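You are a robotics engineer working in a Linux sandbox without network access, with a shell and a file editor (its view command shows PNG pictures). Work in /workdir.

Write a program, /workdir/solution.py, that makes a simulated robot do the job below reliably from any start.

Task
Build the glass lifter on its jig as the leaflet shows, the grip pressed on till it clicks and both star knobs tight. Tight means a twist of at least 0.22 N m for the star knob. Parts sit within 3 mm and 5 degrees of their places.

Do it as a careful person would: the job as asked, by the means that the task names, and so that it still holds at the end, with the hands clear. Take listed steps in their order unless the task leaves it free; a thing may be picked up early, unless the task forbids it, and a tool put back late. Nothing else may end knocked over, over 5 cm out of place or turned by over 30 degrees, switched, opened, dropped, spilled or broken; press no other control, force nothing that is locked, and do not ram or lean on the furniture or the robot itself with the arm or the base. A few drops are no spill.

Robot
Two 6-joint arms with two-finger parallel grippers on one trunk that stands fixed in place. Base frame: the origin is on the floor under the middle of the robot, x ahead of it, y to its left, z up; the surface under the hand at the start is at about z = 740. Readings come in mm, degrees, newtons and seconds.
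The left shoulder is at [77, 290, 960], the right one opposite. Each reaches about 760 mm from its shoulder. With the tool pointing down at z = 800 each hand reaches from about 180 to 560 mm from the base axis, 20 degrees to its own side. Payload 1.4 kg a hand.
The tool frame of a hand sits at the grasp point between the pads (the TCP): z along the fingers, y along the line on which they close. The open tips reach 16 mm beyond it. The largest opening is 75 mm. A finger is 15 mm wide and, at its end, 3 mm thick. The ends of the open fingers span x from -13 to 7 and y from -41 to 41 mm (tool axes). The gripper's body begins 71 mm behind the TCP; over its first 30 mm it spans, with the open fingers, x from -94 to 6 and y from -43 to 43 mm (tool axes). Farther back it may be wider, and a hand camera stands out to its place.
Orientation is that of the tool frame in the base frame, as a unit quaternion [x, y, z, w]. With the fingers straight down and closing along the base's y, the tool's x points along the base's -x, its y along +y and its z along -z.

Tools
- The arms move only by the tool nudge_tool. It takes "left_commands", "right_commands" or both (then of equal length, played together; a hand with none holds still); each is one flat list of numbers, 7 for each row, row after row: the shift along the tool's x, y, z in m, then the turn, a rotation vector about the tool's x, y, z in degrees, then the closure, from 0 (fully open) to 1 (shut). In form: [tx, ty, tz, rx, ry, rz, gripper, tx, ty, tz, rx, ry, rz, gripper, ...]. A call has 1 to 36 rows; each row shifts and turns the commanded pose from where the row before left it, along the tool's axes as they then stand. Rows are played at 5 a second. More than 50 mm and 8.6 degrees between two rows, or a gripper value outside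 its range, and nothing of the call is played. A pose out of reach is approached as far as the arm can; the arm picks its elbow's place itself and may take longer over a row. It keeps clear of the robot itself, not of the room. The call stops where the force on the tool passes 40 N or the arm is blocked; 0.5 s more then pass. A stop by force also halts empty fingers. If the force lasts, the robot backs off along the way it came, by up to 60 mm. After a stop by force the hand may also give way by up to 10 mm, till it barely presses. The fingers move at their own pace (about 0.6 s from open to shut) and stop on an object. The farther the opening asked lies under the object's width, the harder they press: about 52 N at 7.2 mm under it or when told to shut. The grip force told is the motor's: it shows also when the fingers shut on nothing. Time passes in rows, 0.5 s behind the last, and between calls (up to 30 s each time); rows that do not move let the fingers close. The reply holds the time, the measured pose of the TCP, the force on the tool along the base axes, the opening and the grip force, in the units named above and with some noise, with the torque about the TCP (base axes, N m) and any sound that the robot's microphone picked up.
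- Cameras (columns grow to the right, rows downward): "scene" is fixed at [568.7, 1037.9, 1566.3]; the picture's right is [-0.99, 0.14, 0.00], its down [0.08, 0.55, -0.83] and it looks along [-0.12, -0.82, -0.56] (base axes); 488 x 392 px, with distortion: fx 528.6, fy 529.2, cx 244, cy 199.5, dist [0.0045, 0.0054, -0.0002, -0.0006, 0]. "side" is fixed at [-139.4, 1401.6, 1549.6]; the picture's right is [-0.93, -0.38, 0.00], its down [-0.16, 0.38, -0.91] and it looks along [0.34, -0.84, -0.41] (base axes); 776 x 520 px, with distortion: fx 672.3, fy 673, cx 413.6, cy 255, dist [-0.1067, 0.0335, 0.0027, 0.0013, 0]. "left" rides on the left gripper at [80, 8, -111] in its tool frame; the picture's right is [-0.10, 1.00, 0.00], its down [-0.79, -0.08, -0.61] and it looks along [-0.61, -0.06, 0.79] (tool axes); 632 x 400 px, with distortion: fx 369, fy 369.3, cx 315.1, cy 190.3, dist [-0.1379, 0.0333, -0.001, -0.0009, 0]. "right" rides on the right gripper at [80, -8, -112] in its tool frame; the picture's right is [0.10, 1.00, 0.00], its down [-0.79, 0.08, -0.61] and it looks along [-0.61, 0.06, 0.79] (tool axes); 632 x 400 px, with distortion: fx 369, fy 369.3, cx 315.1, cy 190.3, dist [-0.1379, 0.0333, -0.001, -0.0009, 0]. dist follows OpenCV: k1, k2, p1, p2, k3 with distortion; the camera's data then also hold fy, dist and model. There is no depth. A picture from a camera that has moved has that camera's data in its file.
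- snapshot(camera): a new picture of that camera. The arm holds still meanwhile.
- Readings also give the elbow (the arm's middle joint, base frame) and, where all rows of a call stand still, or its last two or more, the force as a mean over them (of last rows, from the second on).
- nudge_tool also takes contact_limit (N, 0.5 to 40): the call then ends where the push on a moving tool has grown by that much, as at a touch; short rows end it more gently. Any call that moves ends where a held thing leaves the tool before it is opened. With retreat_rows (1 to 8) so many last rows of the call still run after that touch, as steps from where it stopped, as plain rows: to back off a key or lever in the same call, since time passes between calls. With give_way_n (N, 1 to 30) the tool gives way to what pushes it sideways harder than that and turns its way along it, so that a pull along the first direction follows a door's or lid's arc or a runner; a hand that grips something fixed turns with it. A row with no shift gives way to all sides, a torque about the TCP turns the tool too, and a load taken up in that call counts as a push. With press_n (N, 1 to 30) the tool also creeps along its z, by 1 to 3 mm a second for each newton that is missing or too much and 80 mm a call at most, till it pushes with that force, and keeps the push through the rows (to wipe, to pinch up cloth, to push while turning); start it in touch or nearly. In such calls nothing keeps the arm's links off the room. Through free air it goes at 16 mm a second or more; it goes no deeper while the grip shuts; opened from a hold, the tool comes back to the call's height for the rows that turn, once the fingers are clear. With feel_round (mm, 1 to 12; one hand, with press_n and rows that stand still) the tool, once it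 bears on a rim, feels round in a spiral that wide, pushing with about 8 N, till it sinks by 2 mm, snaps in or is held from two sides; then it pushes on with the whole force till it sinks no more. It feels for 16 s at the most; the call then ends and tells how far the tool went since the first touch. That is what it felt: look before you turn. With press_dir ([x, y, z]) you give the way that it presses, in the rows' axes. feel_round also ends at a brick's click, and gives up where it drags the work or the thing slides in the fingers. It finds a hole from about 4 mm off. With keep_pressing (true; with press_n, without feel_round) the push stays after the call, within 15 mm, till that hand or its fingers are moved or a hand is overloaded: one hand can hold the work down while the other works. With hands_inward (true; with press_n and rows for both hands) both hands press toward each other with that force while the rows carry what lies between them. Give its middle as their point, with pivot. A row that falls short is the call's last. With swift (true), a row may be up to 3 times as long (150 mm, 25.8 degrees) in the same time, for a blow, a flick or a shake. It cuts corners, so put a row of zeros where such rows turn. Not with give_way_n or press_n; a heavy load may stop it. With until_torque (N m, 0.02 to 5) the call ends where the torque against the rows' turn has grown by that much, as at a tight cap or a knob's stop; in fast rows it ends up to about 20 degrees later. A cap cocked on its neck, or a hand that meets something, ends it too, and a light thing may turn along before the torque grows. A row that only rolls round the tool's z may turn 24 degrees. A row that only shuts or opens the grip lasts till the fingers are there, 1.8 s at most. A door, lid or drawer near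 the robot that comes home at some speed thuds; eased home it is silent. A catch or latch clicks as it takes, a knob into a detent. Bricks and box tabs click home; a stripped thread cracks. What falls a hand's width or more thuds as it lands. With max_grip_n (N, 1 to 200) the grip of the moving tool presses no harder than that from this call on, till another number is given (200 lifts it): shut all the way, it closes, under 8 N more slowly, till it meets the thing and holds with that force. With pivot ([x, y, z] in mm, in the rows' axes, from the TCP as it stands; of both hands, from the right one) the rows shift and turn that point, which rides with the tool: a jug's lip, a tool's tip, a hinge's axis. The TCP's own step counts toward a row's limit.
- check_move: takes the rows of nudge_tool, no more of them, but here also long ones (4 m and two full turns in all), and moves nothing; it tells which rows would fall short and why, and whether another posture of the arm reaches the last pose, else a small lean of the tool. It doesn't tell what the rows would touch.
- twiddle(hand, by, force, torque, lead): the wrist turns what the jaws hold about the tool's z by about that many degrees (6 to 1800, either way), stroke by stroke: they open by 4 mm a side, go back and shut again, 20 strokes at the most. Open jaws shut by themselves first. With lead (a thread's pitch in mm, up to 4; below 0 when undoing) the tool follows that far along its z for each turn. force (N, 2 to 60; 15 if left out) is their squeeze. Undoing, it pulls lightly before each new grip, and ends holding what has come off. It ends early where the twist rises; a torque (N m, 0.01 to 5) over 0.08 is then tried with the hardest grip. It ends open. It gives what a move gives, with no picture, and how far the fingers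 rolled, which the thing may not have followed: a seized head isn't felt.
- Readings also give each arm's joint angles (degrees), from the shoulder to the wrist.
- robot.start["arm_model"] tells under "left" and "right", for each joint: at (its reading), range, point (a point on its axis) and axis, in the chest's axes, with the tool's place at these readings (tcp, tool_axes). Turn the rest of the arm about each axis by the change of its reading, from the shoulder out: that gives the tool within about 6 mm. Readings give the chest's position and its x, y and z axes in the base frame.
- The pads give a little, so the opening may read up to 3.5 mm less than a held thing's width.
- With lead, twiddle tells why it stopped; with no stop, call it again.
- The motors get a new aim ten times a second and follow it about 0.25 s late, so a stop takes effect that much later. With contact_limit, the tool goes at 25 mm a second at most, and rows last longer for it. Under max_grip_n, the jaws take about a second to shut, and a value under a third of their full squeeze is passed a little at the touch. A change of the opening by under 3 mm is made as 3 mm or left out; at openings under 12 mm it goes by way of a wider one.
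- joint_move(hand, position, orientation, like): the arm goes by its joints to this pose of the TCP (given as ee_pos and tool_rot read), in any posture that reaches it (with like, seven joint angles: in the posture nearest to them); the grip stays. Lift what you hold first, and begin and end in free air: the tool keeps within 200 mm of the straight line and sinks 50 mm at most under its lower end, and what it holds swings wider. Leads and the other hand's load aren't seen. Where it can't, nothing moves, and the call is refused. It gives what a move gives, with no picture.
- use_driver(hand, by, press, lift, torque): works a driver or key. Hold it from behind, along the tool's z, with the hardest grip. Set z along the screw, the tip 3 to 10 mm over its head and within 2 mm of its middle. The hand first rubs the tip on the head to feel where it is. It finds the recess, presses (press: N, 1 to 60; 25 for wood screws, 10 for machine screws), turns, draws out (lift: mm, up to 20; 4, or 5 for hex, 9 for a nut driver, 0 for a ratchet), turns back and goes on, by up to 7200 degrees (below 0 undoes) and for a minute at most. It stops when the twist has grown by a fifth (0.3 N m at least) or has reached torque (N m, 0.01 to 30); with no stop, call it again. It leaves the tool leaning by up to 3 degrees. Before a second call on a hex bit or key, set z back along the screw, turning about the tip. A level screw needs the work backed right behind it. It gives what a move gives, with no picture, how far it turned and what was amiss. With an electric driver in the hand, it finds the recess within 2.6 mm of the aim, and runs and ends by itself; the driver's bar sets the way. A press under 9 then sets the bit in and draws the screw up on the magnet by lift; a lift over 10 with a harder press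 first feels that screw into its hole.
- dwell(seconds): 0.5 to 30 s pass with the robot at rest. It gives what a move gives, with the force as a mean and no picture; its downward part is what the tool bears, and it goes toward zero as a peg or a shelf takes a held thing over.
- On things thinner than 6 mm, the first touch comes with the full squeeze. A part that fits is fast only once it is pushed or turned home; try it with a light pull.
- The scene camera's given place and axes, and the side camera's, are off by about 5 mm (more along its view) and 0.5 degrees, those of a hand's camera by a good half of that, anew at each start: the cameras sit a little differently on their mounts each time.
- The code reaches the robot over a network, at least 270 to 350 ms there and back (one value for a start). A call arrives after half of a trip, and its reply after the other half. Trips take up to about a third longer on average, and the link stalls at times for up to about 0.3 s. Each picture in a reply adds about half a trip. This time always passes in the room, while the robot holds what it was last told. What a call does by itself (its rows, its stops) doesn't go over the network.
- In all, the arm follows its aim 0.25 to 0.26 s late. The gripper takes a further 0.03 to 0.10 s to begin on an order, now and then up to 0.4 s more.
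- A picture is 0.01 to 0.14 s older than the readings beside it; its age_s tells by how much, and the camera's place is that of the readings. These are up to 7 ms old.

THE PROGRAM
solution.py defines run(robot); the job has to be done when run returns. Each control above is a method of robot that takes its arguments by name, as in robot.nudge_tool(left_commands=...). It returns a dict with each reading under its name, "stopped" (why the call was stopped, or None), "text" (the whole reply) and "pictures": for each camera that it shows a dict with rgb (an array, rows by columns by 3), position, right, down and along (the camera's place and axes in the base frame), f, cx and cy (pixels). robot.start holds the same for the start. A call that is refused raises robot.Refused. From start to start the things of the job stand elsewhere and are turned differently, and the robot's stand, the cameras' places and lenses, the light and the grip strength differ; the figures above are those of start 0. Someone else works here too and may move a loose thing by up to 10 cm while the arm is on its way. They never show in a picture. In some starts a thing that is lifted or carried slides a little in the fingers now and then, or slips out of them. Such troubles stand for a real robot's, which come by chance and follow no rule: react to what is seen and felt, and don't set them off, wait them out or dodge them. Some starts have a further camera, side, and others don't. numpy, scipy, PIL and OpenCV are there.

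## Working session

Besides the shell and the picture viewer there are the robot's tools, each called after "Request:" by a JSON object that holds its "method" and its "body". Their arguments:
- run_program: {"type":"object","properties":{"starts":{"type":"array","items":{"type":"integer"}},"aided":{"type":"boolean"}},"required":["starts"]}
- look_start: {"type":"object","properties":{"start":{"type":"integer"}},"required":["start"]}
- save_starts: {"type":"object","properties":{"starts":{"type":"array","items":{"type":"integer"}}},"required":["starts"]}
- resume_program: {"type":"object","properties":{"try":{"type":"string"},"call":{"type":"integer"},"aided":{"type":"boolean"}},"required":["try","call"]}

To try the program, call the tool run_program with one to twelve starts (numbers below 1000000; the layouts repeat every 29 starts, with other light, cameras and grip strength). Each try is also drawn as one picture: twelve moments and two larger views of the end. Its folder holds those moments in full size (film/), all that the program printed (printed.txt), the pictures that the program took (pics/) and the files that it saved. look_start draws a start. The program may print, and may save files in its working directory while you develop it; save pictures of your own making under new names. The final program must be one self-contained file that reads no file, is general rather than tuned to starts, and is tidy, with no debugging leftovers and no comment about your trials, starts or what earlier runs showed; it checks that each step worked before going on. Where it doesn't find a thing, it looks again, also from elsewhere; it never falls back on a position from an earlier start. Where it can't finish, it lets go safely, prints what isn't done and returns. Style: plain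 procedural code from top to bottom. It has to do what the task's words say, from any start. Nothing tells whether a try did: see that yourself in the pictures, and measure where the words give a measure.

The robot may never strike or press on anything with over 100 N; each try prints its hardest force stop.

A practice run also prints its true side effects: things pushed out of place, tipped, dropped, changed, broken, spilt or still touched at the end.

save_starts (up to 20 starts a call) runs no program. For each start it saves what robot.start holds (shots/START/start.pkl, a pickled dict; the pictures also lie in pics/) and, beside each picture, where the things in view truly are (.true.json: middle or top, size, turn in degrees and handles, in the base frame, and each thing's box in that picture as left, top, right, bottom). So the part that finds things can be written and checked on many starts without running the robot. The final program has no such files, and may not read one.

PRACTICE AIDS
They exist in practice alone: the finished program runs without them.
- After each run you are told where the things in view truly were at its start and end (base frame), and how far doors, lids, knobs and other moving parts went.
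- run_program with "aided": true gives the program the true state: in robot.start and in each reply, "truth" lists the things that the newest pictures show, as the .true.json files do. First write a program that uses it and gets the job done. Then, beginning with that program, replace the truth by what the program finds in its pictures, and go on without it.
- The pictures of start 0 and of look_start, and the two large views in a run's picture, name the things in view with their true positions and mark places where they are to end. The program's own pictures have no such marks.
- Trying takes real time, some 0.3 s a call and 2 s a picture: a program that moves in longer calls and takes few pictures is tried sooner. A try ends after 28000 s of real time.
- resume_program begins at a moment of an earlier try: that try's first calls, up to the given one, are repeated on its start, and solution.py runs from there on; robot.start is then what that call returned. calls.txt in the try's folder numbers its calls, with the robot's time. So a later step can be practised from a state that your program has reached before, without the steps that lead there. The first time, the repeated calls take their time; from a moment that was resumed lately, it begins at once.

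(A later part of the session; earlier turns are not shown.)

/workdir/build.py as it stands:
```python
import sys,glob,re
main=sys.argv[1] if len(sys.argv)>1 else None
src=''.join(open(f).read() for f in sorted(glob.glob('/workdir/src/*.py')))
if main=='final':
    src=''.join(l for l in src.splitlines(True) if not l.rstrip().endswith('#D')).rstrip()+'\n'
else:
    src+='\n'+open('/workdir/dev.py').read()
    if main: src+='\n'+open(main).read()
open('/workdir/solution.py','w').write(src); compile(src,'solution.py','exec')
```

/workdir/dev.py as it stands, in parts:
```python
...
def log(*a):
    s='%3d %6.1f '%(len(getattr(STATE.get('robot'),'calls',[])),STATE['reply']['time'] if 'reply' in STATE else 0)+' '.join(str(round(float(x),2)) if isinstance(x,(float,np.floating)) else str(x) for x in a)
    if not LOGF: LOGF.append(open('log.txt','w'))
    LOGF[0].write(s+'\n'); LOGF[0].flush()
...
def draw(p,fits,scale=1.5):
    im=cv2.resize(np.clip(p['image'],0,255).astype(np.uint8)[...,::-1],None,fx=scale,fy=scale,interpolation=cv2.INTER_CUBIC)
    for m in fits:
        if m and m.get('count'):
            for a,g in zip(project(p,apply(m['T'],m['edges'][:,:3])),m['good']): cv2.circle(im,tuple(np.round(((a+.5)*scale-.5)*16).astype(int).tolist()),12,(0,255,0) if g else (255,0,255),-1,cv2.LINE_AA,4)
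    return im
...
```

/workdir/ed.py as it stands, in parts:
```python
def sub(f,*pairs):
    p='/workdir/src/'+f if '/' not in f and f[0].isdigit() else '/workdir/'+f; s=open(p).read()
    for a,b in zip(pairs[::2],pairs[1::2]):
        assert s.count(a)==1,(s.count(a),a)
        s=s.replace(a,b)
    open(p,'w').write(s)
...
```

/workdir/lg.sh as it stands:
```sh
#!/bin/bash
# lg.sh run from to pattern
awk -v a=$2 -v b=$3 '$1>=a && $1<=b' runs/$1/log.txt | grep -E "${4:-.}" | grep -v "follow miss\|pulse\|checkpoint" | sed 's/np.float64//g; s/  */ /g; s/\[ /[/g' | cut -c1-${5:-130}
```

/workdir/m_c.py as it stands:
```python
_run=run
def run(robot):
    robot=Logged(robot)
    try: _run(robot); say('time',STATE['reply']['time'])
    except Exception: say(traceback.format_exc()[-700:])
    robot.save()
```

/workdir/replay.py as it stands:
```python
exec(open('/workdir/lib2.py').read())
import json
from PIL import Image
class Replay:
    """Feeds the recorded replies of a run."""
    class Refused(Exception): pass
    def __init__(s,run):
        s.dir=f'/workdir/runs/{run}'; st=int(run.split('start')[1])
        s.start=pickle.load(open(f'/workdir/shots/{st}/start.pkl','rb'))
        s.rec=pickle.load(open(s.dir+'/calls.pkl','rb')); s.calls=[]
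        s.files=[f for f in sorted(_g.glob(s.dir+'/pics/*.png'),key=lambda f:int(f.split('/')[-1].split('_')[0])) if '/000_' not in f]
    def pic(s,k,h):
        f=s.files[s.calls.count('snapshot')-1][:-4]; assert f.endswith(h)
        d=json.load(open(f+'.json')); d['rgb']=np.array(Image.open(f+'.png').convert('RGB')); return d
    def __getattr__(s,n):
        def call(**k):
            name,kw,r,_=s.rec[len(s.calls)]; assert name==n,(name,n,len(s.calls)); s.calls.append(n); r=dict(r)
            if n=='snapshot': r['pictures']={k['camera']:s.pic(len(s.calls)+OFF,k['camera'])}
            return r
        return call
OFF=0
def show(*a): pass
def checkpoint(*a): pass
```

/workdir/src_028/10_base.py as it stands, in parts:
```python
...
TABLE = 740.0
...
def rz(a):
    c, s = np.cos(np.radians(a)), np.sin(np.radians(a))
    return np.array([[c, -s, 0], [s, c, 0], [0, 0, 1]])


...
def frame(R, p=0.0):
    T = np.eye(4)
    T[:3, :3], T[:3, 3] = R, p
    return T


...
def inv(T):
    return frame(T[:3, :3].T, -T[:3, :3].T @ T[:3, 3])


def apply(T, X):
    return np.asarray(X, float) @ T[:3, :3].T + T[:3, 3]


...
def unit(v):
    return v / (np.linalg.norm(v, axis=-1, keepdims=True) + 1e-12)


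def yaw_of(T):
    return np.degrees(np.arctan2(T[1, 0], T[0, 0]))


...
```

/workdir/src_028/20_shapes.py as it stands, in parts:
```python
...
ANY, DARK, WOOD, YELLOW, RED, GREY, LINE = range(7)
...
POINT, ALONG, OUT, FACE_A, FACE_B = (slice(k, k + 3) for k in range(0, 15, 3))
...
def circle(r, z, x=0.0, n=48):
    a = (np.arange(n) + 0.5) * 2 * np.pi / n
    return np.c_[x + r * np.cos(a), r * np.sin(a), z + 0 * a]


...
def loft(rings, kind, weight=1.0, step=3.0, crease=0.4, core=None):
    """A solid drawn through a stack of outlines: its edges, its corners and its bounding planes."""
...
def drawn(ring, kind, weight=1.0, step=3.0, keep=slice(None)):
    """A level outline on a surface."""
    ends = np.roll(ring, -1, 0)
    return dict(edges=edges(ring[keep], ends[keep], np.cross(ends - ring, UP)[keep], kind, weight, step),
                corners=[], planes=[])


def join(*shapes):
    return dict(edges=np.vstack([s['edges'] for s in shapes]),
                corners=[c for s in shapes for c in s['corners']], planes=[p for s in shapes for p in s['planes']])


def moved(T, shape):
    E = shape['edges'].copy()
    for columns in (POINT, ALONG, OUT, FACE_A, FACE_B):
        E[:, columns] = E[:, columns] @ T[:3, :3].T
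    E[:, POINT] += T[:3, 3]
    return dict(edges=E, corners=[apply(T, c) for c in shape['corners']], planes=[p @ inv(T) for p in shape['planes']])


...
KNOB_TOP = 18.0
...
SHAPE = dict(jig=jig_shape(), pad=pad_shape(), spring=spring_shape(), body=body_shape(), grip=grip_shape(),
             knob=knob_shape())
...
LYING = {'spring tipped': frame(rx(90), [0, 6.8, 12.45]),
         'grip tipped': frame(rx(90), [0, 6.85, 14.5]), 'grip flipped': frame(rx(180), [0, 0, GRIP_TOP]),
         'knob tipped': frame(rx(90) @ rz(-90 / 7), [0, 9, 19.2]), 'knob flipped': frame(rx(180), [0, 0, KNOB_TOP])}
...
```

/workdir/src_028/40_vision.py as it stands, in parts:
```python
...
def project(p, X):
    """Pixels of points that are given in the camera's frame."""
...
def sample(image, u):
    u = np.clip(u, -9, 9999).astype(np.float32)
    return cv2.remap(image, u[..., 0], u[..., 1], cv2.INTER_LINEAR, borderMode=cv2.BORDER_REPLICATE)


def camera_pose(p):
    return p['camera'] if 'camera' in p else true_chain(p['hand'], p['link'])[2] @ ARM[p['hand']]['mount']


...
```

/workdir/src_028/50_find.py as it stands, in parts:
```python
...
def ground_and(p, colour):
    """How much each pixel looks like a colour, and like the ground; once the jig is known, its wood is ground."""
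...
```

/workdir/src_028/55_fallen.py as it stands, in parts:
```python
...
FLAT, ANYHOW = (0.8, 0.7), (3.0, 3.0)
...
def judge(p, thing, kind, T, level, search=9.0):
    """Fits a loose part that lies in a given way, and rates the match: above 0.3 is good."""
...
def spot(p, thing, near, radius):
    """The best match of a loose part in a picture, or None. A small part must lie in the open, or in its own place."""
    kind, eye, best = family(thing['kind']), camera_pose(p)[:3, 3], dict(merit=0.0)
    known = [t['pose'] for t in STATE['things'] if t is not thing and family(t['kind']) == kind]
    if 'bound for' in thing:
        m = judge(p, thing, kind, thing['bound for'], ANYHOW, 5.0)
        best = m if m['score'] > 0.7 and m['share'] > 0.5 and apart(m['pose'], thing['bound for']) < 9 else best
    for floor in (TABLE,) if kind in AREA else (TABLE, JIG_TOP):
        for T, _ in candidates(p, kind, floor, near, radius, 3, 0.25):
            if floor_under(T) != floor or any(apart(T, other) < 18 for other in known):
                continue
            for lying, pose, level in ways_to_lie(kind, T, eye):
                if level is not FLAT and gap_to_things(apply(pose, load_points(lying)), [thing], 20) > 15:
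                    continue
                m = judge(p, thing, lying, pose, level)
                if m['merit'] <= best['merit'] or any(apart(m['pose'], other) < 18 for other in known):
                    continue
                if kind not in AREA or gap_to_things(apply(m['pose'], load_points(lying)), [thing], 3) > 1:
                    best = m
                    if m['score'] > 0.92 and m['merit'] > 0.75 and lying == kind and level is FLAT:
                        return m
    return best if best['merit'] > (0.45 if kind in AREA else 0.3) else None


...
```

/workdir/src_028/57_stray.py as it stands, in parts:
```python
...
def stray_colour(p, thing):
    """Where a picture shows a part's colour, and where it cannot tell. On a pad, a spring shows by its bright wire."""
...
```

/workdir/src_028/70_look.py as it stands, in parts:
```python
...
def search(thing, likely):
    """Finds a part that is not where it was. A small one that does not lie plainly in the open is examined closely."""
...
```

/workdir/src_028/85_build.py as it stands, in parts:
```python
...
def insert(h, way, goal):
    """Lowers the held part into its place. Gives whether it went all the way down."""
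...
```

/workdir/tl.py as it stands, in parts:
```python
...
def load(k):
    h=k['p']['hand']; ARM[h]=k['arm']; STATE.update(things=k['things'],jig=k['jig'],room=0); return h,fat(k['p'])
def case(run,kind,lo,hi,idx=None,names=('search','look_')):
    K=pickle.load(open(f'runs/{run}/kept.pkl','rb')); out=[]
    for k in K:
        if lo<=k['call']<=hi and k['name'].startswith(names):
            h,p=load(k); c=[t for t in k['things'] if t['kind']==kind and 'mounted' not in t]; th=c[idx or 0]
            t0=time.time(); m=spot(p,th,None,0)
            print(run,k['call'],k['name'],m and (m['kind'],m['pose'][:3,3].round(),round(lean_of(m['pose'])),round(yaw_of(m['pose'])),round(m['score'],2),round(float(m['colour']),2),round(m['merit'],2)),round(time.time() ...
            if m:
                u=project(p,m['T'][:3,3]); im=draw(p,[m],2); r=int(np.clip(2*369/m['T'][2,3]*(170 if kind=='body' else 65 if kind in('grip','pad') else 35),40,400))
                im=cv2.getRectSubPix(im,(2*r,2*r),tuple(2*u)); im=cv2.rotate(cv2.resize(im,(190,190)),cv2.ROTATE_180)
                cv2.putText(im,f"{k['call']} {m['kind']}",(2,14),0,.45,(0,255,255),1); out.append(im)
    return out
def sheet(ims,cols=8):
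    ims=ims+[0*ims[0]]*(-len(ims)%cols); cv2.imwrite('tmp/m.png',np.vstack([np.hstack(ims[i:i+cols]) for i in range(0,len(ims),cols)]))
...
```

View /workdir/tmp/m.png

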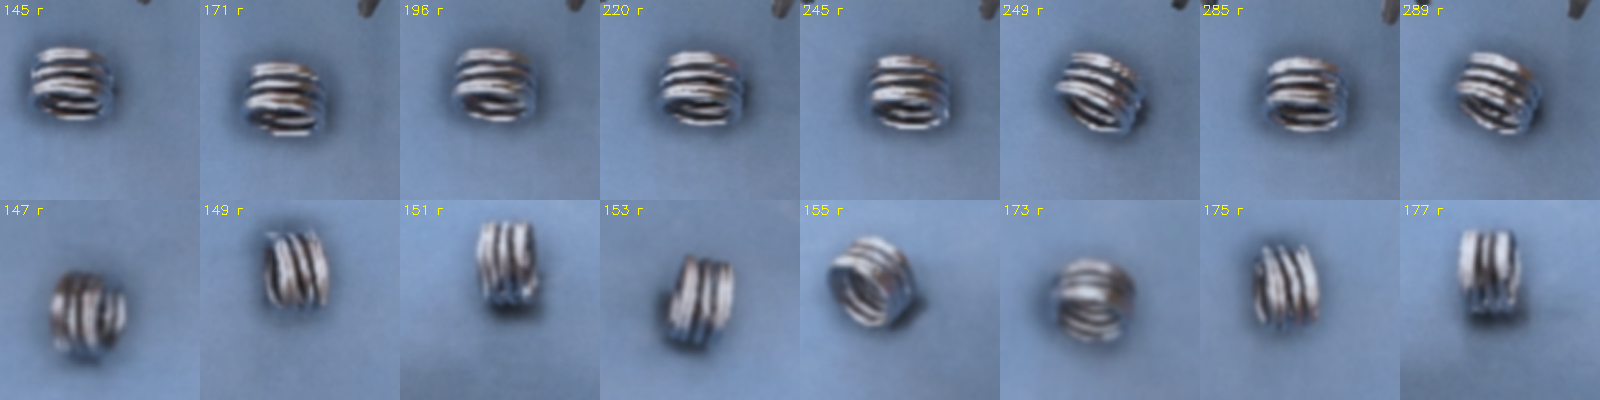

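```bash
cd /workdir; ./lg.sh 028_start127 0 9999 "set right|lay aside|closed|spotted|##|bulk|look kn|poor" 130 | grep -A14 "DROP knob"; echo; ./lg.sh 028_start128 0 9999 "set right|lay aside|closed|spotted|##|bulk|look kn|poor" 110 | grep -A44 "DROP knob" | cut -c1-110
```

```text
270 698.2 ## DROP knob 0.77 0 [-179. 2. 61.]
272 702.7 ## slipped knob 0.0 [455.9 -414.89 793.22] [499.09 -245.98 835.56]
277 712.8 spotted knob flipped [495.69 -285.65 739.83] 0.5 0.86 0.84
277 712.8 ## found knob flipped [495.69 -285.65 739.83] 0.5
277 712.8 set right knob flipped 0.28 right 40.0
279 720.5 recheck poor knob flipped 0.6 58 0.24
281 728.9 spotted knob flipped [495.15 -286.59 739.78] 0.57 0.85 0.81
281 728.9 set right knob flipped 0.28 right 40.0
283 736.4 recheck poor knob flipped 0.56 55 0.16
285 744.4 spotted knob flipped [494.85 -286.64 739.84] 0.47 0.87 0.86
285 744.4 set right knob flipped 0.28 right 40.0
287 752.0 recheck poor knob flipped 0.54 49 0.14
289 760.9 spotted knob flipped [494.92 -287.26 739.82] 0.48 0.85 0.79
289 760.9 set right knob flipped 0.28 right 40.0
291 768.3 recheck poor knob flipped 0.53 46 0.11

405 1045.1 ## DROP knob 0.84 0 [177. -8. 56.]
407 1049.4 ## slipped knob 0.0 [571. 347.86 780.26] [462.84 91.29 828.49]
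421 1092.1 bulk knob stray [417.13 165.38 762.25] [14.75 11. 19.75] 12.76 0 9 ((0.07857466736458044), 'left')
421 1092.1 ## found knob stray [417.13 165.38 742.5 ] 0.0
421 1092.1 set right knob stray 0.08 left 0.0
430 1124.0 left closed 17.9 error [0.2 0.32 0.12 0.12 0.08 0.02] after [-0.17 0.29 0.23 0.12 -0.01 0.02]
431 1126.8 left lay aside knob stray 0.14 [0.0, 0.0, 0.0]
438 1142.7 recheck poor knob 0.0 18 0.0
438 1142.7 left look knob tipped [6.17 -2. 0.05 -0.15 -1.21 165.89] 0.76 54
438 1142.7 set right knob tipped 0.0 left 0.0
440 1148.3 recheck poor knob tipped 0.64 46 0.37
440 1148.3 left look knob tipped [2.67 -0.96 5.63 0.97 0. -1.04] 0.64 46
442 1153.1 recheck poor knob tipped 0.0 52 0.0
444 1161.6 spotted knob tipped [452.26 312.7 739.72] 0.24 0.81 0.6
452 1190.8 bulk knob stray [452.63 314.02 762.25] [16. 9.75 17.25] 11.1 0 9 ((0.0012921020936868944), 'left')
452 1190.8 set right knob stray 0.0 left 0.0
459 1212.0 left closed 17.9 error [-0.42 -0.46 -0.05 0.56 -0.17 -0.06] after [-0.34 -0.66 0.14 0.63 -0.15 -0.0
460 1215.0 left lay aside knob stray 0.59 [0.0, 0.0, 0.0]
467 1228.6 recheck poor knob 0.17 24 0.0
467 1228.6 left look knob tipped [1.2 -0.32 0.18 0.01 1.85 -179.73] 0.74 55
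467 1228.6 set right knob tipped 0.0 left 0.0
469 1234.2 recheck poor knob tipped 0.59 42 0.29
471 1242.1 spotted knob tipped [449.23 315.37 739.86] 0.17 0.8 0.57
479 1267.7 bulk knob stray [447.12 314.37 761. ] [17.25 8.5 18.5 ] 13.25 0 9 ((0.0013649572201191746), 'left')
479 1267.7 set right knob stray 0.0 left 0.0
489 1293.6 left closed 17.9 error [0.16 -0.04 -0.48 0.17 -0.23 0.48] after [0.65 -0.06 -0.57 0.17 -0.11 0.48]
491 1297.0 ## slipped knob stray 10.8 [445.96 314.62 768.48] [445.6 314.43 796.02]
494 1300.5 ## awry [-1.8 -0.29 0.23 -0.49 -1.45 -0.09] 0.12
494 1300.5 left lay aside knob stray 0.28 [0.0, 0.0, 0.0]
501 1316.1 recheck poor knob 0.24 34 0.0
501 1316.1 left look knob tipped [2.53 -2.46 0.15 0.02 1.65 -179.72] 0.71 53
501 1316.1 set right knob tipped 0.0 left 0.0
503 1320.2 recheck poor knob tipped 0.62 44 0.34
503 1320.2 left look knob tipped [2.24 -0.59 5.56 1.06 0. -0.5 ] 0.62 44
505 1325.8 recheck poor knob tipped 0.0 52 0.0
515 1358.9 bulk knob stray [443.06 313.57 761. ] [17.25 9.75 18.5 ] 13.3 0 9 ((0.0012733317118828638), 'left')
515 1358.9 set right knob stray 0.0 left 0.0
523 1382.1 left closed 17.9 error [0.74 -0.13 0.53 -0.29 -0. 0.06] after [0.73 -0.3 0.53 -0.29 -0. 0.08]
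524 1385.0 left lay aside knob stray 0.29 [0.0, 0.0, 0.0]
531 1398.7 recheck poor knob 0.16 21 0.0
541 1432.4 bulk knob stray [441.99 314.69 763.5 ] [17.25 8.5 16. ] 10.68 0 9 ((0.0014371470998817894), 'left')
541 1432.4 set right knob stray 0.0 left 0.0
552 1459.3 left closed 17.9 error [0.17 -0.01 -0.81 -0.02 0.06 0.01] after [-0.07 0.04 -0.93 -0.04 0.02 0.01]
553 1462.2 left lay aside knob stray 0.06 [0.0, 0.0, 0.0]
560 1475.8 recheck poor knob 0.0 19 0.0
```

```bash
cd /workdir; cat > t61.py <<'E'
exec(open('tl.py').read())
def over(run,calls,mm=36):
    out=[]
    for k in pickle.load(open(f'runs/{run}/kept.pkl','rb')):
        if k['call'] in calls and k['name'].startswith(('look','search')):
            h,p=load(k); th=[t for t in k['things'] if 'knob' in t['kind'] and t['kind']!='knob']
            if not th: continue
            th=th[0]; m=judge(p,th,th['kind'],frame(rz(yaw_of(th['pose'])),[*th['pose'][:2,3],TABLE]),FLAT)
            if not m['count']: continue
            u=project(p,m['T'][:3,3]); im=draw(p,[m],3); r=int(3*369/m['T'][2,3]*mm)
            im=cv2.rotate(cv2.resize(cv2.getRectSubPix(im,(2*r,2*r),tuple(3*u)),(260,260),interpolation=cv2.INTER_AREA),cv2.ROTATE_180)
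            cv2.putText(im,f"{k['call']} {m['kind']} {m['score']:.2f} {m.get('colour',0):.2f}",(2,14),0,.45,(0,255,255),1); out.append(im)
    return out
sheet(over('028_start127',(279,281,283,287))+over('028_start128',(440,442,444,469,471,503,505)),6)
E
rm -f tmp/m.png; python t61.py; grep -n "knob\|LYING\|spring" src/20_shapes.py | head -40; grep -n -A3 "def evidence" src/*.py
```

```text
96:def spring_shape():
124:def knob_shape(upright=True):
136:SHAPE = dict(jig=jig_shape(), pad=pad_shape(), spring=spring_shape(), body=body_shape(), grip=grip_shape(),
137:             knob=knob_shape())
140:LYING = {'spring tipped': frame(rx(90), [0, 6.8, 12.45]),
142:         'knob tipped': frame(rx(90) @ rz(-90 / 7), [0, 9, 19.2]), 'knob flipped': frame(rx(180), [0, 0, KNOB_TOP])}
143:SHAPE.update({kind: moved(T, knob_shape(False) if 'knob' in kind else SHAPE[kind.split()[0]]) for kind, T in LYING.items()})
144:SYMMETRY = {'jig': 180.0, 'pad': 360.0, 'spring': 0.0, 'body': 180.0, 'grip': 180.0, 'knob': 360 / 7,
145:            'spring tipped': 180.0, 'grip tipped': 360.0, 'grip flipped': 180.0, 'knob tipped': 360.0, 'knob flipped': 360 / 7}
src/50_find.py:141:def evidence(m):
src/50_find.py-142-    """How surely a match is the part: above 0.3 is good."""
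src/50_find.py-143-    return max(0.0, m['score'] - 0.45) / 0.45 * m['colour'] * min(1.0, m['share'] + 0.1)
src/50_find.py-144-
```

View /workdir/tmp/m.png

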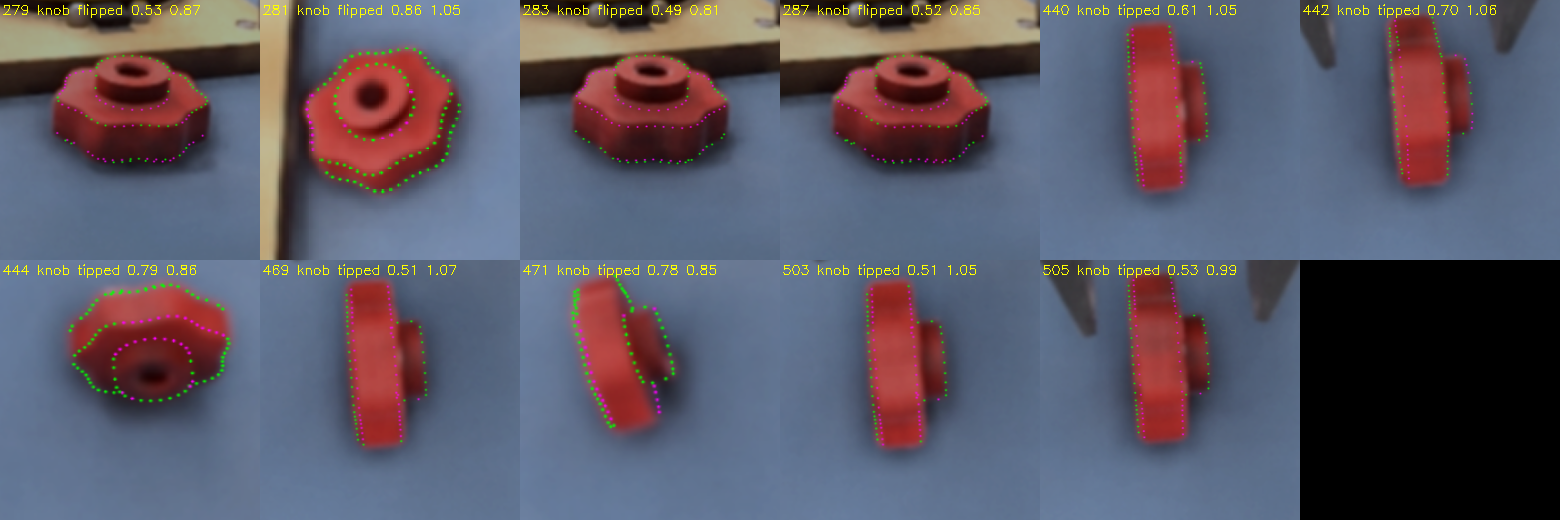

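```bash
cd /workdir; sed -n 1,150p src/20_shapes.py
```

```text
# ------------------------------------------------------------------ shapes of the parts

ANY, DARK, WOOD, YELLOW, RED, GREY, LINE = range(7)
TINT = np.array([[0, 0, 0], [0.33, 0.34, 0.33], [-0.7, -0.3, 0], [-0.3, -0.45, 0.75], [-0.45, 0.55, 0.35],
                 [-1.3, 0.1, 1.0], [0.5, 0.4, 0.1]])
GREY_ON_WOOD = np.array([0.77, 0.07, -1.14])
POINT, ALONG, OUT, FACE_A, FACE_B = (slice(k, k + 3) for k in range(0, 15, 3))
KIND, WEIGHT, CREASE = 15, 16, 17


def edges(A, B, out, kind, weight=1.0, step=3.0, face_a=UP, face_b=UP, crease=-1.0):
    """Samples segments into rows; the columns are named above. A crease below 0 means a drawn line."""
    A, B = np.atleast_2d(A).astype(float), np.atleast_2d(B).astype(float)
    n = np.maximum(1, np.round(np.linalg.norm(B - A, axis=1) / step)).astype(int)
    i = np.repeat(np.arange(len(A)), n)
    s = (np.arange(len(i)) - np.repeat(np.cumsum(n) - n, n) + 0.5) / n[i]
    vectors = [unit(np.broadcast_to(v, A.shape)[i]) for v in (B - A, out, face_a, face_b)]
    numbers = [np.broadcast_to(v, len(A))[i] for v in (kind, weight, crease)]
    return np.column_stack([A[i] + s[:, None] * (B - A)[i], *vectors, *numbers])


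def circle(r, z, x=0.0, n=48):
    a = (np.arange(n) + 0.5) * 2 * np.pi / n
    return np.c_[x + r * np.cos(a), r * np.sin(a), z + 0 * a]


def oblong(x0, x1, w, z):
    return np.array([[x1, w, z], [x0, w, z], [x0, -w, z], [x1, -w, z]], float)


def loft(rings, kind, weight=1.0, step=3.0, crease=0.4, core=None):
    """A solid drawn through a stack of outlines: its edges, its corners and its bounding planes."""
    R = np.array(rings, float)
    N = np.roll(R, -1, 1)
    cap = unit(np.cross(R[0] - R[0].mean(0), N[0] - R[0].mean(0)).sum(0))
    turn = np.sign(cap @ (R[-1] - R[0]).mean(0))
    faces = turn * unit(np.cross(N[1:] - R[:-1], R[1:] - N[:-1]))
    caps = np.tile(turn * cap, (1, R.shape[1], 1))
    bands = np.concatenate([-caps, faces, caps])
    pairs = (R, R[:-1]), (N, R[1:]), (bands[:-1], faces), (bands[1:], np.roll(faces, 1, 1))
    A, B, face_a, face_b = (np.vstack([a.reshape(-1, 3), b.reshape(-1, 3)]) for a, b in pairs)
    sharp = crease * ((face_a * face_b).sum(1) < 0.8)
    hull = ConvexHull(np.vstack(rings if core is None else core))
    return dict(edges=edges(A, B, face_a + face_b, kind, weight, step, face_a, face_b, sharp),
                corners=[R.reshape(-1, 3)], planes=[np.unique(hull.equations.round(5), axis=0)])


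def drawn(ring, kind, weight=1.0, step=3.0, keep=slice(None)):
    """A level outline on a surface."""
    ends = np.roll(ring, -1, 0)
    return dict(edges=edges(ring[keep], ends[keep], np.cross(ends - ring, UP)[keep], kind, weight, step),
                corners=[], planes=[])


def join(*shapes):
    return dict(edges=np.vstack([s['edges'] for s in shapes]),
                corners=[c for s in shapes for c in s['corners']], planes=[p for s in shapes for p in s['planes']])


def moved(T, shape):
    E = shape['edges'].copy()
    for columns in (POINT, ALONG, OUT, FACE_A, FACE_B):
        E[:, columns] = E[:, columns] @ T[:3, :3].T
    E[:, POINT] += T[:3, 3]
    return dict(edges=E, corners=[apply(T, c) for c in shape['corners']], planes=[p @ inv(T) for p in shape['planes']])


def both_ends(shape):
    return join(shape, moved(frame(rz(180)), shape))


SEAT = 120.0
PAD_THICK, SHANK_TOP, STUD_TOP = 6.0, 25.5, 46.5
SPRING_TOP = 13.6
BOSS_TOP, BAR_TOP, SHOULDER_TOP = 26.0, 46.8, 52.0
GRIP_TOP = 13.7
KNOB_TOP = 18.0


def jig_shape():
    board = loft([oblong(-194.6, 194.6, 59.7, z) for z in (-11.5, 0)], WOOD, step=5, crease=1)
    board['edges'][board['edges'][:, 2] < -1, WEIGHT] = 0.2
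    angle = np.abs(np.arange(72) * 5 - 175)
    ring = drawn(circle(45.5, 0, SEAT, 72), LINE, step=4, keep=(angle < 158) & (np.abs(angle - 55) > 9))
    return join(board, both_ends(join(ring, drawn(oblong(167, 179, 4, 0), DARK, step=2, keep=[3]))))


def pad_shape():
    disc = loft([circle(45, z, n=72) for z in (0, PAD_THICK)], GREY, crease=0)
    tab = loft([oblong(43, 57.7, 5.7, z) for z in (0, 3.3)], GREY, step=2, crease=0)
    shank = loft([oblong(-w, w, w, z) for w, z in ((6, PAD_THICK), (6, SHANK_TOP), (3, 30.5))], ANY, 0.6)
    stud = loft([circle(4, z, n=16) for z in (29.5, STUD_TOP - 0.7)], ANY, 0.5, crease=0)
    return join(disc, tab, shank, stud, drawn(circle(30, PAD_THICK), ANY))


def spring_shape():
    rings = [circle(r, z, n=40) for r, z in ((11.45, 0), (12.45, 1.2), (12.45, SPRING_TOP - 1.2), (11.45, SPRING_TOP))]
    return join(loft(rings, GREY, step=1.5, crease=0), drawn(circle(10.4, SPRING_TOP - 0.3, n=40), ANY, 0.8))


def body_shape():
    cup = loft([circle(r, z, SEAT, 72) for r, z in ((46, 0), (46, 4), (30, 15.9), (15.5, 22))], YELLOW, step=4)
    cup['edges'][cup['edges'][:, 2] < 0.1, KIND:CREASE] = ANY, 0.3
    boss = loft([circle(16.1, z, SEAT, 32) for z in (20, BOSS_TOP)], YELLOW)
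    hole = drawn(oblong(SEAT - 6.33, SEAT + 6.33, 6.33, BOSS_TOP), DARK, 1.5, 2)
    side = (49.9, SHOULDER_TOP), (61.1, SHOULDER_TOP), (94.6, 16.4), (75.6, 4.2), (49.9, 32.2)
    ramp = loft([[(x, y, z) for x, z in side] for y in (-13.5, 13.5)], YELLOW)
    half = [(9.95, 32.5), (10.85, 33.4), (10.85, BAR_TOP - 0.9), (9.95, BAR_TOP)]
    section = half + [(-y, z) for y, z in half[::-1]]
    bar = loft([[(x, y, z) for y, z in section] for x in (-51, 51)], YELLOW, step=4, crease=0)
    return join(both_ends(join(cup, boss, hole, ramp)), bar)


def grip_shape():
    def drawn_out(section):
        return loft([[(x, y, z) for y, z in section] for x in (-49.3, 49.3)], GREY, step=2.5, crease=0)

    half = [(0, 8.4), (11.2, 8.4), (11.2, 0), (14.5, 0), (14.5, GRIP_TOP - 1.2), (13.3, GRIP_TOP)]
    back = drawn_out([(14.5, 8.4), *half[4:], *((-y, z) for y, z in half[:3:-1]), (-14.5, 8.4)])
    wall = drawn_out([(11.2, 10), *half[2:4], (14.5, 10)])
    return dict(join(back, both_ends(wall)), edges=drawn_out(half[1:] + [(-y, z) for y, z in half[:0:-1]])['edges'])


def knob_shape(upright=True):
    r = 19.7 + 1.15 * np.cos(7 * (np.arange(56) + 0.5) * 2 * np.pi / 56)
    rings = [circle(r, 7.3, n=56), circle(r, KNOB_TOP - 1.3, n=56), circle(r - 1.3, KNOB_TOP, n=56)]
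    star = loft(rings, RED, crease=0.6, core=[circle(18.5, 7.3), circle(18.5, KNOB_TOP)])
    E = star['edges']
    E[(E[:, 2] < 8) & upright, KIND:CREASE] = ANY, 0.5
    star['edges'] = E[np.abs(E[:, ALONG][:, 2]) < 0.1]
    hub = loft([circle(10, z, n=24) for z in (0, 7.3)], ANY, 0.3 if upright else 1.0, crease=0)
    holes = [drawn(circle(4.0, z, n=20), DARK) for z in ((KNOB_TOP,) if upright else (0, KNOB_TOP))]
    return join(star, hub, *holes)


SHAPE = dict(jig=jig_shape(), pad=pad_shape(), spring=spring_shape(), body=body_shape(), grip=grip_shape(),
             knob=knob_shape())
PINS = both_ends(join(*(drawn(circle(2.1, 6, n=10) + [SEAT, 0, 0] + 50 * rz(a)[:, 0], GREY) for a in (12.4, 125, -125, -12.4))))
# a part that has fallen over counts as a kind of its own; these are the poses of the upright parts in them
LYING = {'spring tipped': frame(rx(90), [0, 6.8, 12.45]),
         'grip tipped': frame(rx(90), [0, 6.85, 14.5]), 'grip flipped': frame(rx(180), [0, 0, GRIP_TOP]),
         'knob tipped': frame(rx(90) @ rz(-90 / 7), [0, 9, 19.2]), 'knob flipped': frame(rx(180), [0, 0, KNOB_TOP])}
SHAPE.update({kind: moved(T, knob_shape(False) if 'knob' in kind else SHAPE[kind.split()[0]]) for kind, T in LYING.items()})
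SYMMETRY = {'jig': 180.0, 'pad': 360.0, 'spring': 0.0, 'body': 180.0, 'grip': 180.0, 'knob': 360 / 7,
            'spring tipped': 180.0, 'grip tipped': 360.0, 'grip flipped': 180.0, 'knob tipped': 360.0, 'knob flipped': 360 / 7}
TOP = {kind: max(corners[:, 2].max() for corners in shape['corners']) for kind, shape in SHAPE.items()}


def family(kind):
    return kind.split()[0]
```

```bash
cd /workdir; cat > t62.py <<'E'
exec(open('tl.py').read())
def knob2(low,bev,crease):
    r = 19.7 + 1.15 * np.cos(7 * (np.arange(56) + 0.5) * 2 * np.pi / 56)
    rings = [circle(r-bev, low, n=56),circle(r, low+bev, n=56), circle(r, KNOB_TOP - 1.3, n=56), circle(r - 1.3, KNOB_TOP, n=56)][(bev==0):]
    star = loft(rings, RED, crease=crease, core=[circle(18.5, low), circle(18.5, KNOB_TOP)])
    E = star['edges']
    star['edges'] = E[np.abs(E[:, ALONG][:, 2]) < 0.1]
    hub = loft([circle(10, z, n=24) for z in (0, low)], ANY, 1.0, crease=0)
    holes = [drawn(circle(4.0, z, n=20), DARK) for z in (0, KNOB_TOP)]
    return join(star, hub, *holes)
cases=[]
for run,calls in (('028_start127',(279,281,283,287)),('028_start128',(440,442,444,469,471,503,505))):
    for k in pickle.load(open(f'runs/{run}/kept.pkl','rb')):
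        if k['call'] in calls and k['name'].startswith(('look','search')): cases.append(k)
for var in ((7.3,0,.6),(6,0,.6),(6,1.3,.6),(6,1.3,.2),(6,1.3,0),(6.5,0.8,0.2),(5.5,1.3,.2)):
    for kind in ('knob tipped','knob flipped'): SHAPE[kind]=moved(LYING[kind],knob2(*var))
    res=[]
    for k in cases:
        h,p=load(k); th=[t for t in k['things'] if 'knob' in t['kind'] and t['kind']!='knob'][0]
        m=judge(p,th,th['kind'],frame(rz(yaw_of(th['pose'])),[*th['pose'][:2,3],TABLE]),FLAT); res.append(m['score'])
    print(var,np.round(res,2),np.mean(res).round(2))
E
python t62.py
```

```text
(7.3, 0, 0.6) [0.53 0.86 0.49 0.52 0.61 0.7  0.79 0.51 0.78 0.51 0.53] 0.62
(6, 0, 0.6) [0.65 0.88 0.67 0.68 0.67 0.73 0.83 0.73 0.68 0.73 0.72] 0.73
(6, 1.3, 0.6) [0.45 0.76 0.46 0.44 0.59 0.67 0.79 0.65 0.57 0.66 0.65] 0.61
(6, 1.3, 0.2) [0.59 0.81 0.59 0.58 0.76 0.84 0.86 0.81 0.69 0.81 0.84] 0.74
(6, 1.3, 0) [0.71 0.84 0.71 0.7  0.86 0.96 0.92 0.94 0.77 0.96 0.98] 0.85
(6.5, 0.8, 0.2) [0.62 0.85 0.58 0.6  0.8  0.86 0.84 0.82 0.72 0.82 0.82] 0.76
(5.5, 1.3, 0.2) [0.67 0.79 0.66 0.64 0.62 0.69 0.85 0.62 0.75 0.62 0.62] 0.68
```

```bash
cd /workdir; python - <<'E'
import sys; sys.path.insert(0,'/workdir')
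from ed import *
sub('20_shapes.py',"""    star = loft(rings, RED, crease=0.6, core=[circle(18.5, 7.3), circle(18.5, KNOB_TOP)])
""","""    rings = rings if upright else [circle(r - 1.3, 6, n=56), *rings]
    star = loft(rings, RED, crease=0.6 * upright, core=[circle(18.5, 7.3), circle(18.5, KNOB_TOP)])
""","""for z in (0, 7.3)], ANY, 0.3 if upright""","""for z in (0, rings[0][0, 2])], ANY, 0.3 if upright""")
E
cat replay.py | sed -n 1,3p; head -5 lib2.py; cat > t63.py <<'E'
exec(open('tl.py').read())
ims=[]
for k in pickle.load(open(f'runs/028_start119/kept.pkl','rb')):
    if k['call'] in (245,247,249,251,253,255,257,259,285,287,289,291) and k['name'].startswith(('look','search','examine')):
        h,p=load(k); th=[t for t in k['things'] if 'spring' in t['kind'] and abs(t['pose'][1,3]+320)<20][0]
        m=max((judge(p,th,'spring tipped',frame(rz(a),[442,-321,TABLE]),FLAT) for a in range(0,180,20)),key=lambda m:m['score'])
        if not m['count']: continue
        u=project(p,m['T'][:3,3]); im=draw(p,[m],4); r=int(4*369/m['T'][2,3]*30)
        im=cv2.rotate(cv2.resize(cv2.getRectSubPix(im,(2*r,2*r),tuple(4*u)),(260,260),interpolation=cv2.INTER_AREA),cv2.ROTATE_180)
        cv2.putText(im,f"{k['call']} {yaw_of(m['pose']):.0f} {m['score']:.2f} {m.get('colour',0):.2f} n{m['count']}",(2,14),0,.45,(0,255,255),1); ims.append(im)
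        own=ground_and(p,'grey')[0]; r//=4
        ims.append(cv2.rotate(cv2.resize(cv2.cvtColor((cv2.getRectSubPix(own.astype(np.float32),(2*r,2*r),tuple(u))*255).astype(np.uint8),cv2.COLOR_GRAY2BGR),(260,260)),cv2.ROTATE_180))
sheet(ims[:18],6)
E
rm -f tmp/m.png; python t63.py
```

```text
exec(open('/workdir/lib2.py').read())
import json
from PIL import Image
exec(open('lib.py').read())
from truth import truth
import os
LOGF.append(open('tmp/log.txt','w'))
def load(s,run='009'):
```

View /workdir/tmp/m.png

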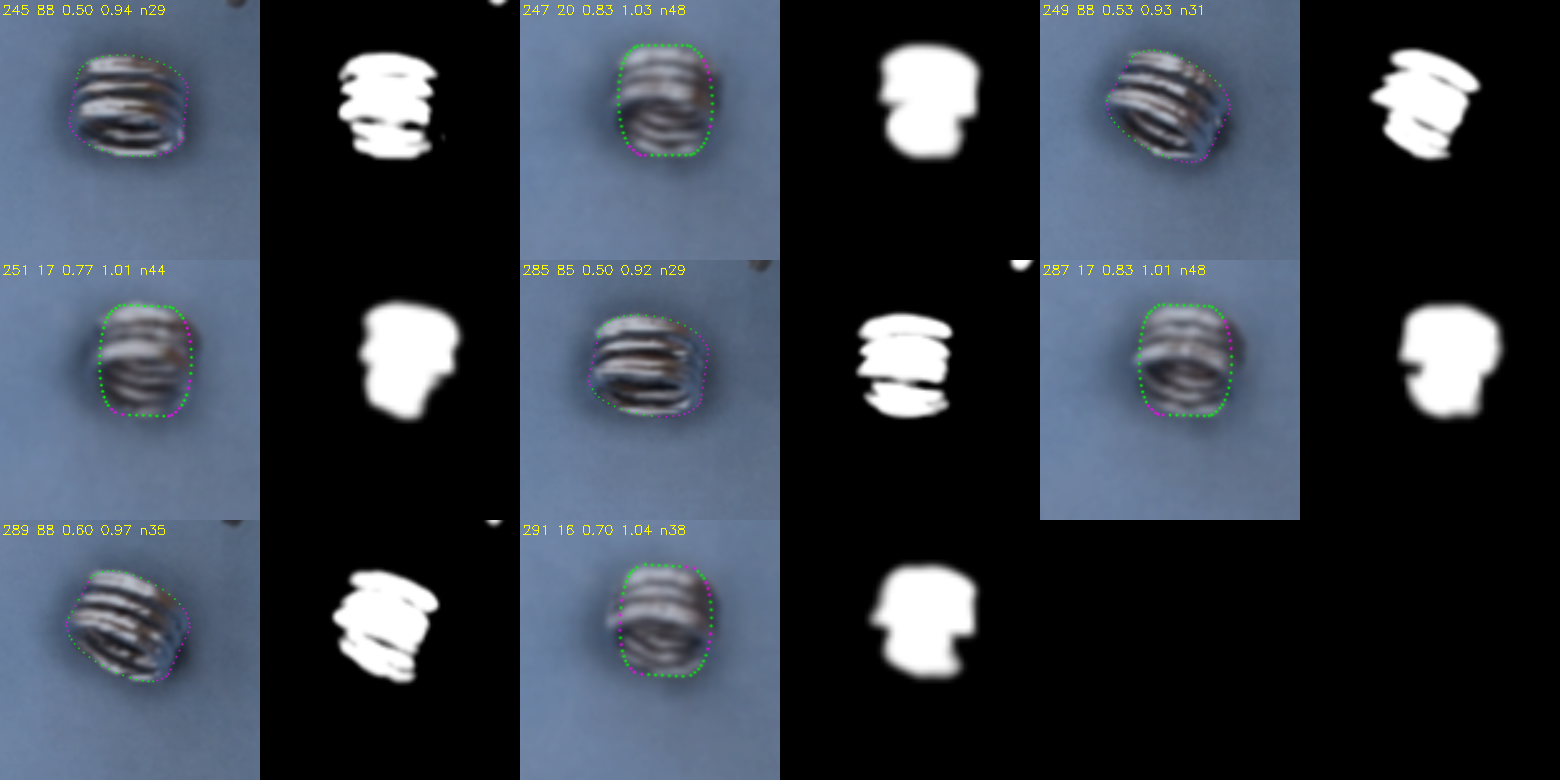

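```bash
cd /workdir; grep -l "lay aside spring tipped" runs/*/log.txt | head; grep -h -A12 "lay aside spring tipped" runs/02[3-8]*/log.txt | grep -E "lay aside|look|poor" | cut -c1-130 | head; cat > t64.py <<'E'
exec(open('tl.py').read())
def coil_axis(pictures, middle):
    """A spring's axis: in every picture the turns of its wire run across it."""
    spread = np.zeros((3, 3)); info=[]
    for p in pictures:
        camera = camera_pose(p)
        ray = unit(middle - camera[:3, 3])
        a = unit(np.cross(ray, [1, 0, 0])); b = np.cross(ray, a)
        span = np.arange(-15, 15.1, 0.5)
        x, y = np.meshgrid(span, span)
        X = apply(inv(camera), middle + x[..., None] * a + y[..., None] * b)
        light = np.log(sample(p['image'], project(p, X)).mean(2) + 20)
        gy, gx = np.gradient(light - cv2.GaussianBlur(light, (0, 0), 3))
        along = (gy[..., None] * a - gx[..., None] * b)[np.hypot(x, y) < 11] 
        S = along.T @ along
        w, v = np.linalg.eigh(S)
        c = (w[2] - w[1]) / (w[2] + w[1]); info.append(round(c,2))
        spread += c ** 2 * np.outer(v[:, 2], v[:, 2])
    w, v = np.linalg.eigh(spread)
    return v[:, 0]*np.sign(v[2,0]), w, info
import re
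for run in sorted(glob.glob('runs/028_*')):
    K=pickle.load(open(run+'/kept.pkl','rb'))
    for l in open(run+'/log.txt'):
        if ' bulk spring' in l:
            call=int(l.split()[0]); mid=np.array([float(x) for x in re.search(r'\[(.*?)\]',l).group(1).split()])
            ks=[k for k in K if k['name']=='examine' and k['call']<=call][-4:]
            ps=[load(k)[1] for k in ks]
            a,w,info=coil_axis(ps,mid)
            if run.endswith('119') and call>330: continue
            print(run[-3:],call,mid.round(),a.round(2),'yaw',round(np.degrees(np.arctan2(a[1],a[0]))%180),w.round(2),info)
E
python build.py m_c.py; python t64.py
```

```text
119 127 [ 426. -167.  754.] [-0.98  0.17  0.08] yaw 170 [0.01 0.65 1.79] [np.float64(0.85), np.float64(0.86), np.float64(0.73), np.float64(0.69)]
119 155 [ 444. -310.  760.] [-0.99 -0.11  0.02] yaw 6 [0.01 0.88 1.7 ] [np.float64(0.89), np.float64(0.84), np.float64(0.86), np.float64(0.58)]
119 181 [ 437. -312.  759.] [-0.99 -0.11  0.02] yaw 6 [0.02 0.9  1.77] [np.float64(0.85), np.float64(0.88), np.float64(0.87), np.float64(0.66)]
119 206 [ 443. -316.  758.] [0.99 0.12 0.01] yaw 7 [0.01 0.89 1.9 ] [np.float64(0.88), np.float64(0.86), np.float64(0.84), np.float64(0.75)]
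119 230 [ 441. -318.  760.] [-1.   -0.07  0.02] yaw 4 [0.01 0.86 1.69] [np.float64(0.87), np.float64(0.87), np.float64(0.83), np.float64(0.6)]
119 271 [ 441. -320.  760.] [1.   0.09 0.  ] yaw 5 [0.   0.92 1.64] [np.float64(0.85), np.float64(0.86), np.float64(0.88), np.float64(0.57)]
119 299 [ 440. -319.  760.] [-1.   -0.08  0.03] yaw 4 [0.   0.96 1.75] [np.float64(0.85), np.float64(0.89), np.float64(0.88), np.float64(0.66)]
119 323 [ 435. -333.  758.] [-0.99 -0.1   0.01] yaw 6 [0.01 0.88 1.79] [np.float64(0.9), np.float64(0.87), np.float64(0.84), np.float64(0.64)]
126 191 [ 315. -117.  750.] [-0.95 -0.13  0.27] yaw 8 [0.02 0.17 0.51] [np.float64(0.58), np.float64(0.29), np.float64(0.45), np.float64(0.27)]
126 286 [310. -91. 754.] [0.05 0.82 0.57] yaw 86 [0.   0.33 1.06] [np.float64(0.07), np.float64(0.8), np.float64(0.86), np.float64(0.11)]
127 105 [496. 101. 765.] [ 0.15 -0.06  0.99] yaw 158 [0.   0.35 0.97] [np.float64(0.25), np.float64(0.45), np.float64(0.63), np.float64(0.81)]
130 117 [417.  45. 752.] [0.58 0.08 0.81] yaw 7 [0.   0.44 1.38] [np.float64(0.68), np.float64(0.7), np.float64(0.21), np.float64(0.91)]
133 127 [ 482. -120.  768.] [ 0.05 -0.06  1.  ] yaw 128 [0.   0.38 1.05] [np.float64(0.26), np.float64(0.63), np.float64(0.68), np.float64(0.71)]
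134 142 [510.  32. 768.] [ 0.03 -0.13  0.99] yaw 102 [0.02 0.28 0.64] [np.float64(0.3), np.float64(0.08), np.float64(0.63), np.float64(0.66)]
```

```bash
cd /workdir; cat m_d.py; ./lg.sh 028_start126 0 9999 "set right|closed|spotted|##|bulk|examined" 120 | grep -A12 "DROP spring"; cat > t61.py <<'E'
exec(open('tl.py').read())
K=pickle.load(open('runs/028_start126/kept.pkl','rb')); ims=[]
for k in K:
    if k['name']=='search' and k['call']<=185 and k['call']>120:
        h,p=load(k); th=[t for t in k['things'] if 'spring' in t['kind'] and 'bound for' in t][0]
        own,uns=stray_colour(p,th); im=np.clip(p['image']*1.1,0,255).astype(np.uint8)[...,::-1].copy()
        cs,_=cv2.findContours(own,cv2.RETR_LIST,cv2.CHAIN_APPROX_NONE); cv2.drawContours(im,cs,-1,(0,255,0),1)
        cs,_=cv2.findContours(uns.astype(np.uint8),cv2.RETR_LIST,cv2.CHAIN_APPROX_NONE); cv2.drawContours(im,cs,-1,(255,0,255),1)
        im=cv2.rotate(im,cv2.ROTATE_180); cv2.putText(im,str(k['call']),(2,20),0,.7,(0,255,255),2); ims.append(cv2.resize(im,None,fx=.8,fy=.8))
print(len(ims)); sheet(ims[:6],3)
E
rm -f tmp/m.png; python t61.py
```

```text
_begin=begin
def begin(robot): _begin(robot); STATE['screw']=False
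_run=run
def run(robot):
    robot=Logged(robot)
    try: _run(robot); say('time',STATE['reply']['time'])
    except Exception: say(traceback.format_exc()[-700:])
    robot.save()
113 333.9 ## DROP spring 0.82 0 [-134. 18. 89.]
115 339.3 ## slipped spring 0.0 [336.17 -284.91 792.62] [430.7 -218.45 859.67]
128 378.6 examined [436.67 -227.18 757. ] [[-0.3, -0.1, 1.0], [0.4, -0.6, 0.7], [-0.4, 0.6, 0.7], [-0.3, -0.7, 0.7]] Fal
143 431.9 examined [405.82 93.77 757. ] [[0.2, -0.1, 1.0], [-0.7, 0.3, 0.7], [-0.3, -0.7, 0.7], [0.2, 0.7, 0.7]] False
167 517.7 examined [218.02 -387.53 757. ] [[-0.1, 0.2, 1.0], [-0.1, -0.7, 0.7], [0.4, 0.6, 0.7], [0.2, -0.3, 1.0]] False
176 545.6 examined [400.91 -269.04 757. ] [[-0.3, 0.0, 1.0], [0.4, -0.6, 0.7], [0.1, 0.7, 0.7], [-0.3, -0.7, 0.7]] False
191 605.6 examined [319.98 -98.12 757. ] [[0.2, 0.2, 1.0], [0.6, -0.5, 0.7], [-0.4, -0.6, 0.7], [0.2, 0.7, 0.7]] True
191 605.6 bulk spring stray [314.98 -116.87 749.75] [8.5 12.25 9.75] 7.14 0 0 (inf, None)
191 605.6 ## found spring stray [314.98 -116.87 740. ] 0.0
191 605.6 set right spring stray inf None None
199 660.0 right closed 21.6 error [0.1 -0.28 0.55 0.15 -0.02 -0.4 ] after [-0.12 -0.47 0.6 0.2 -0.07 -0.4 ]
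208 677.0 set right spring stray inf None None
218 711.6 right closed 21.6 error [-0.2 -0.08 -0.16 0.13 0.19 -0.1 ] after [-0.2 -0.08 -0.16 0.13 0.19 -0.1 ]
9
```

View /workdir/tmp/m.png

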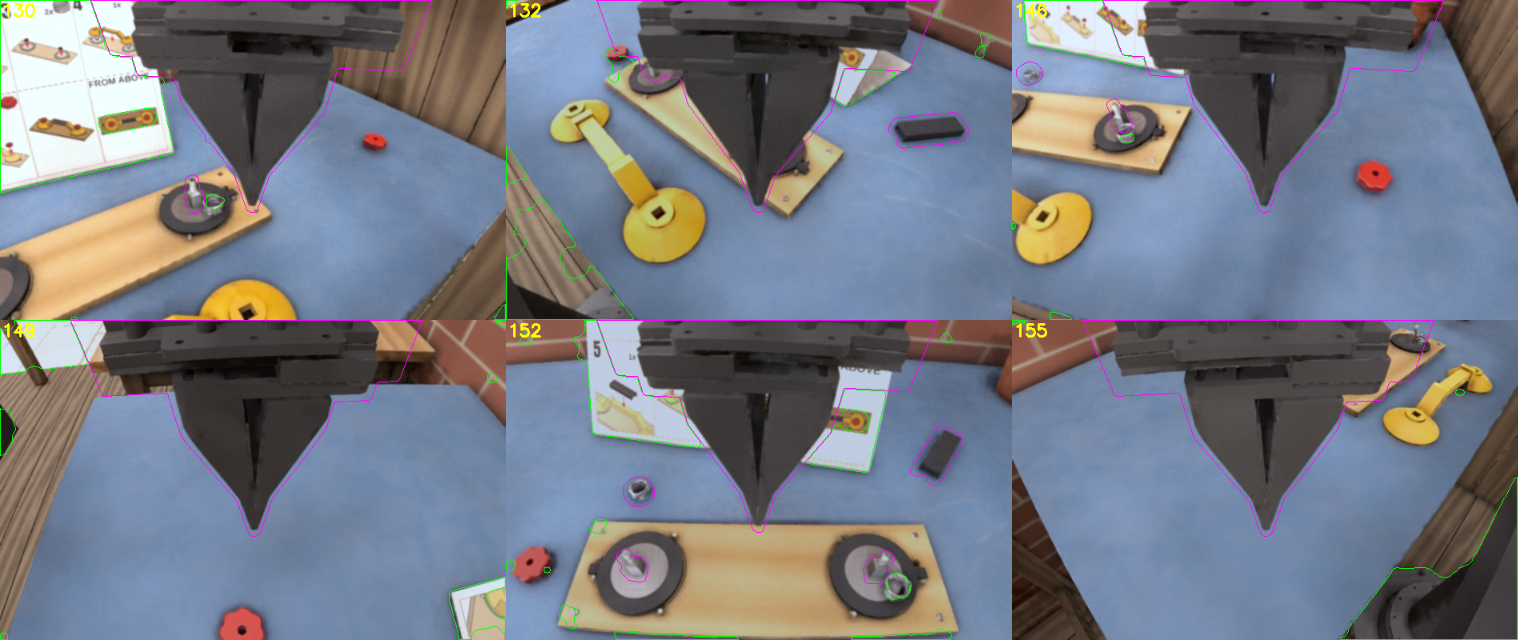

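```bash
cd /workdir; cat > t61.py <<'E'
exec(open('tl.py').read())
K=pickle.load(open('runs/028_start126/kept.pkl','rb')); ims=[]
for lo,hi,at in ((118,128,(428,-213,765)),(183,191,(315,-117,750))):
  for k in K:
    if k['name']=='examine' and lo<=k['call']<=hi:
        h,p=load(k); th=[t for t in k['things'] if 'spring' in t['kind'] and 'bound for' in t][0]
        own,uns=stray_colour(p,th); im=np.clip(p['image']*1.1,0,255).astype(np.uint8)[...,::-1].copy()
        S=3; im=cv2.resize(im,None,fx=S,fy=S,interpolation=cv2.INTER_CUBIC)
        for m,c in ((own,(0,255,0)),(uns.astype(np.uint8),(255,0,255))):
            cs,_=cv2.findContours(cv2.resize(m,None,fx=S,fy=S,interpolation=0),cv2.RETR_LIST,cv2.CHAIN_APPROX_NONE); cv2.drawContours(im,cs,-1,c,1)
        X=apply(inv(camera_pose(p)),np.array(at,float)); u=project(p,X); r=int(S*369*50/X[2])
        im=cv2.rotate(cv2.resize(cv2.getRectSubPix(im,(2*r,2*r),tuple(S*u)),(300,300),interpolation=cv2.INTER_AREA),cv2.ROTATE_180); cv2.putText(im,str(k['call']),(2,20),0,.7,(0,255,255),2); ims.append(im)
print(len(ims)); sheet(ims,4)
E
rm -f tmp/m.png; python t61.py
```

```text
8
```

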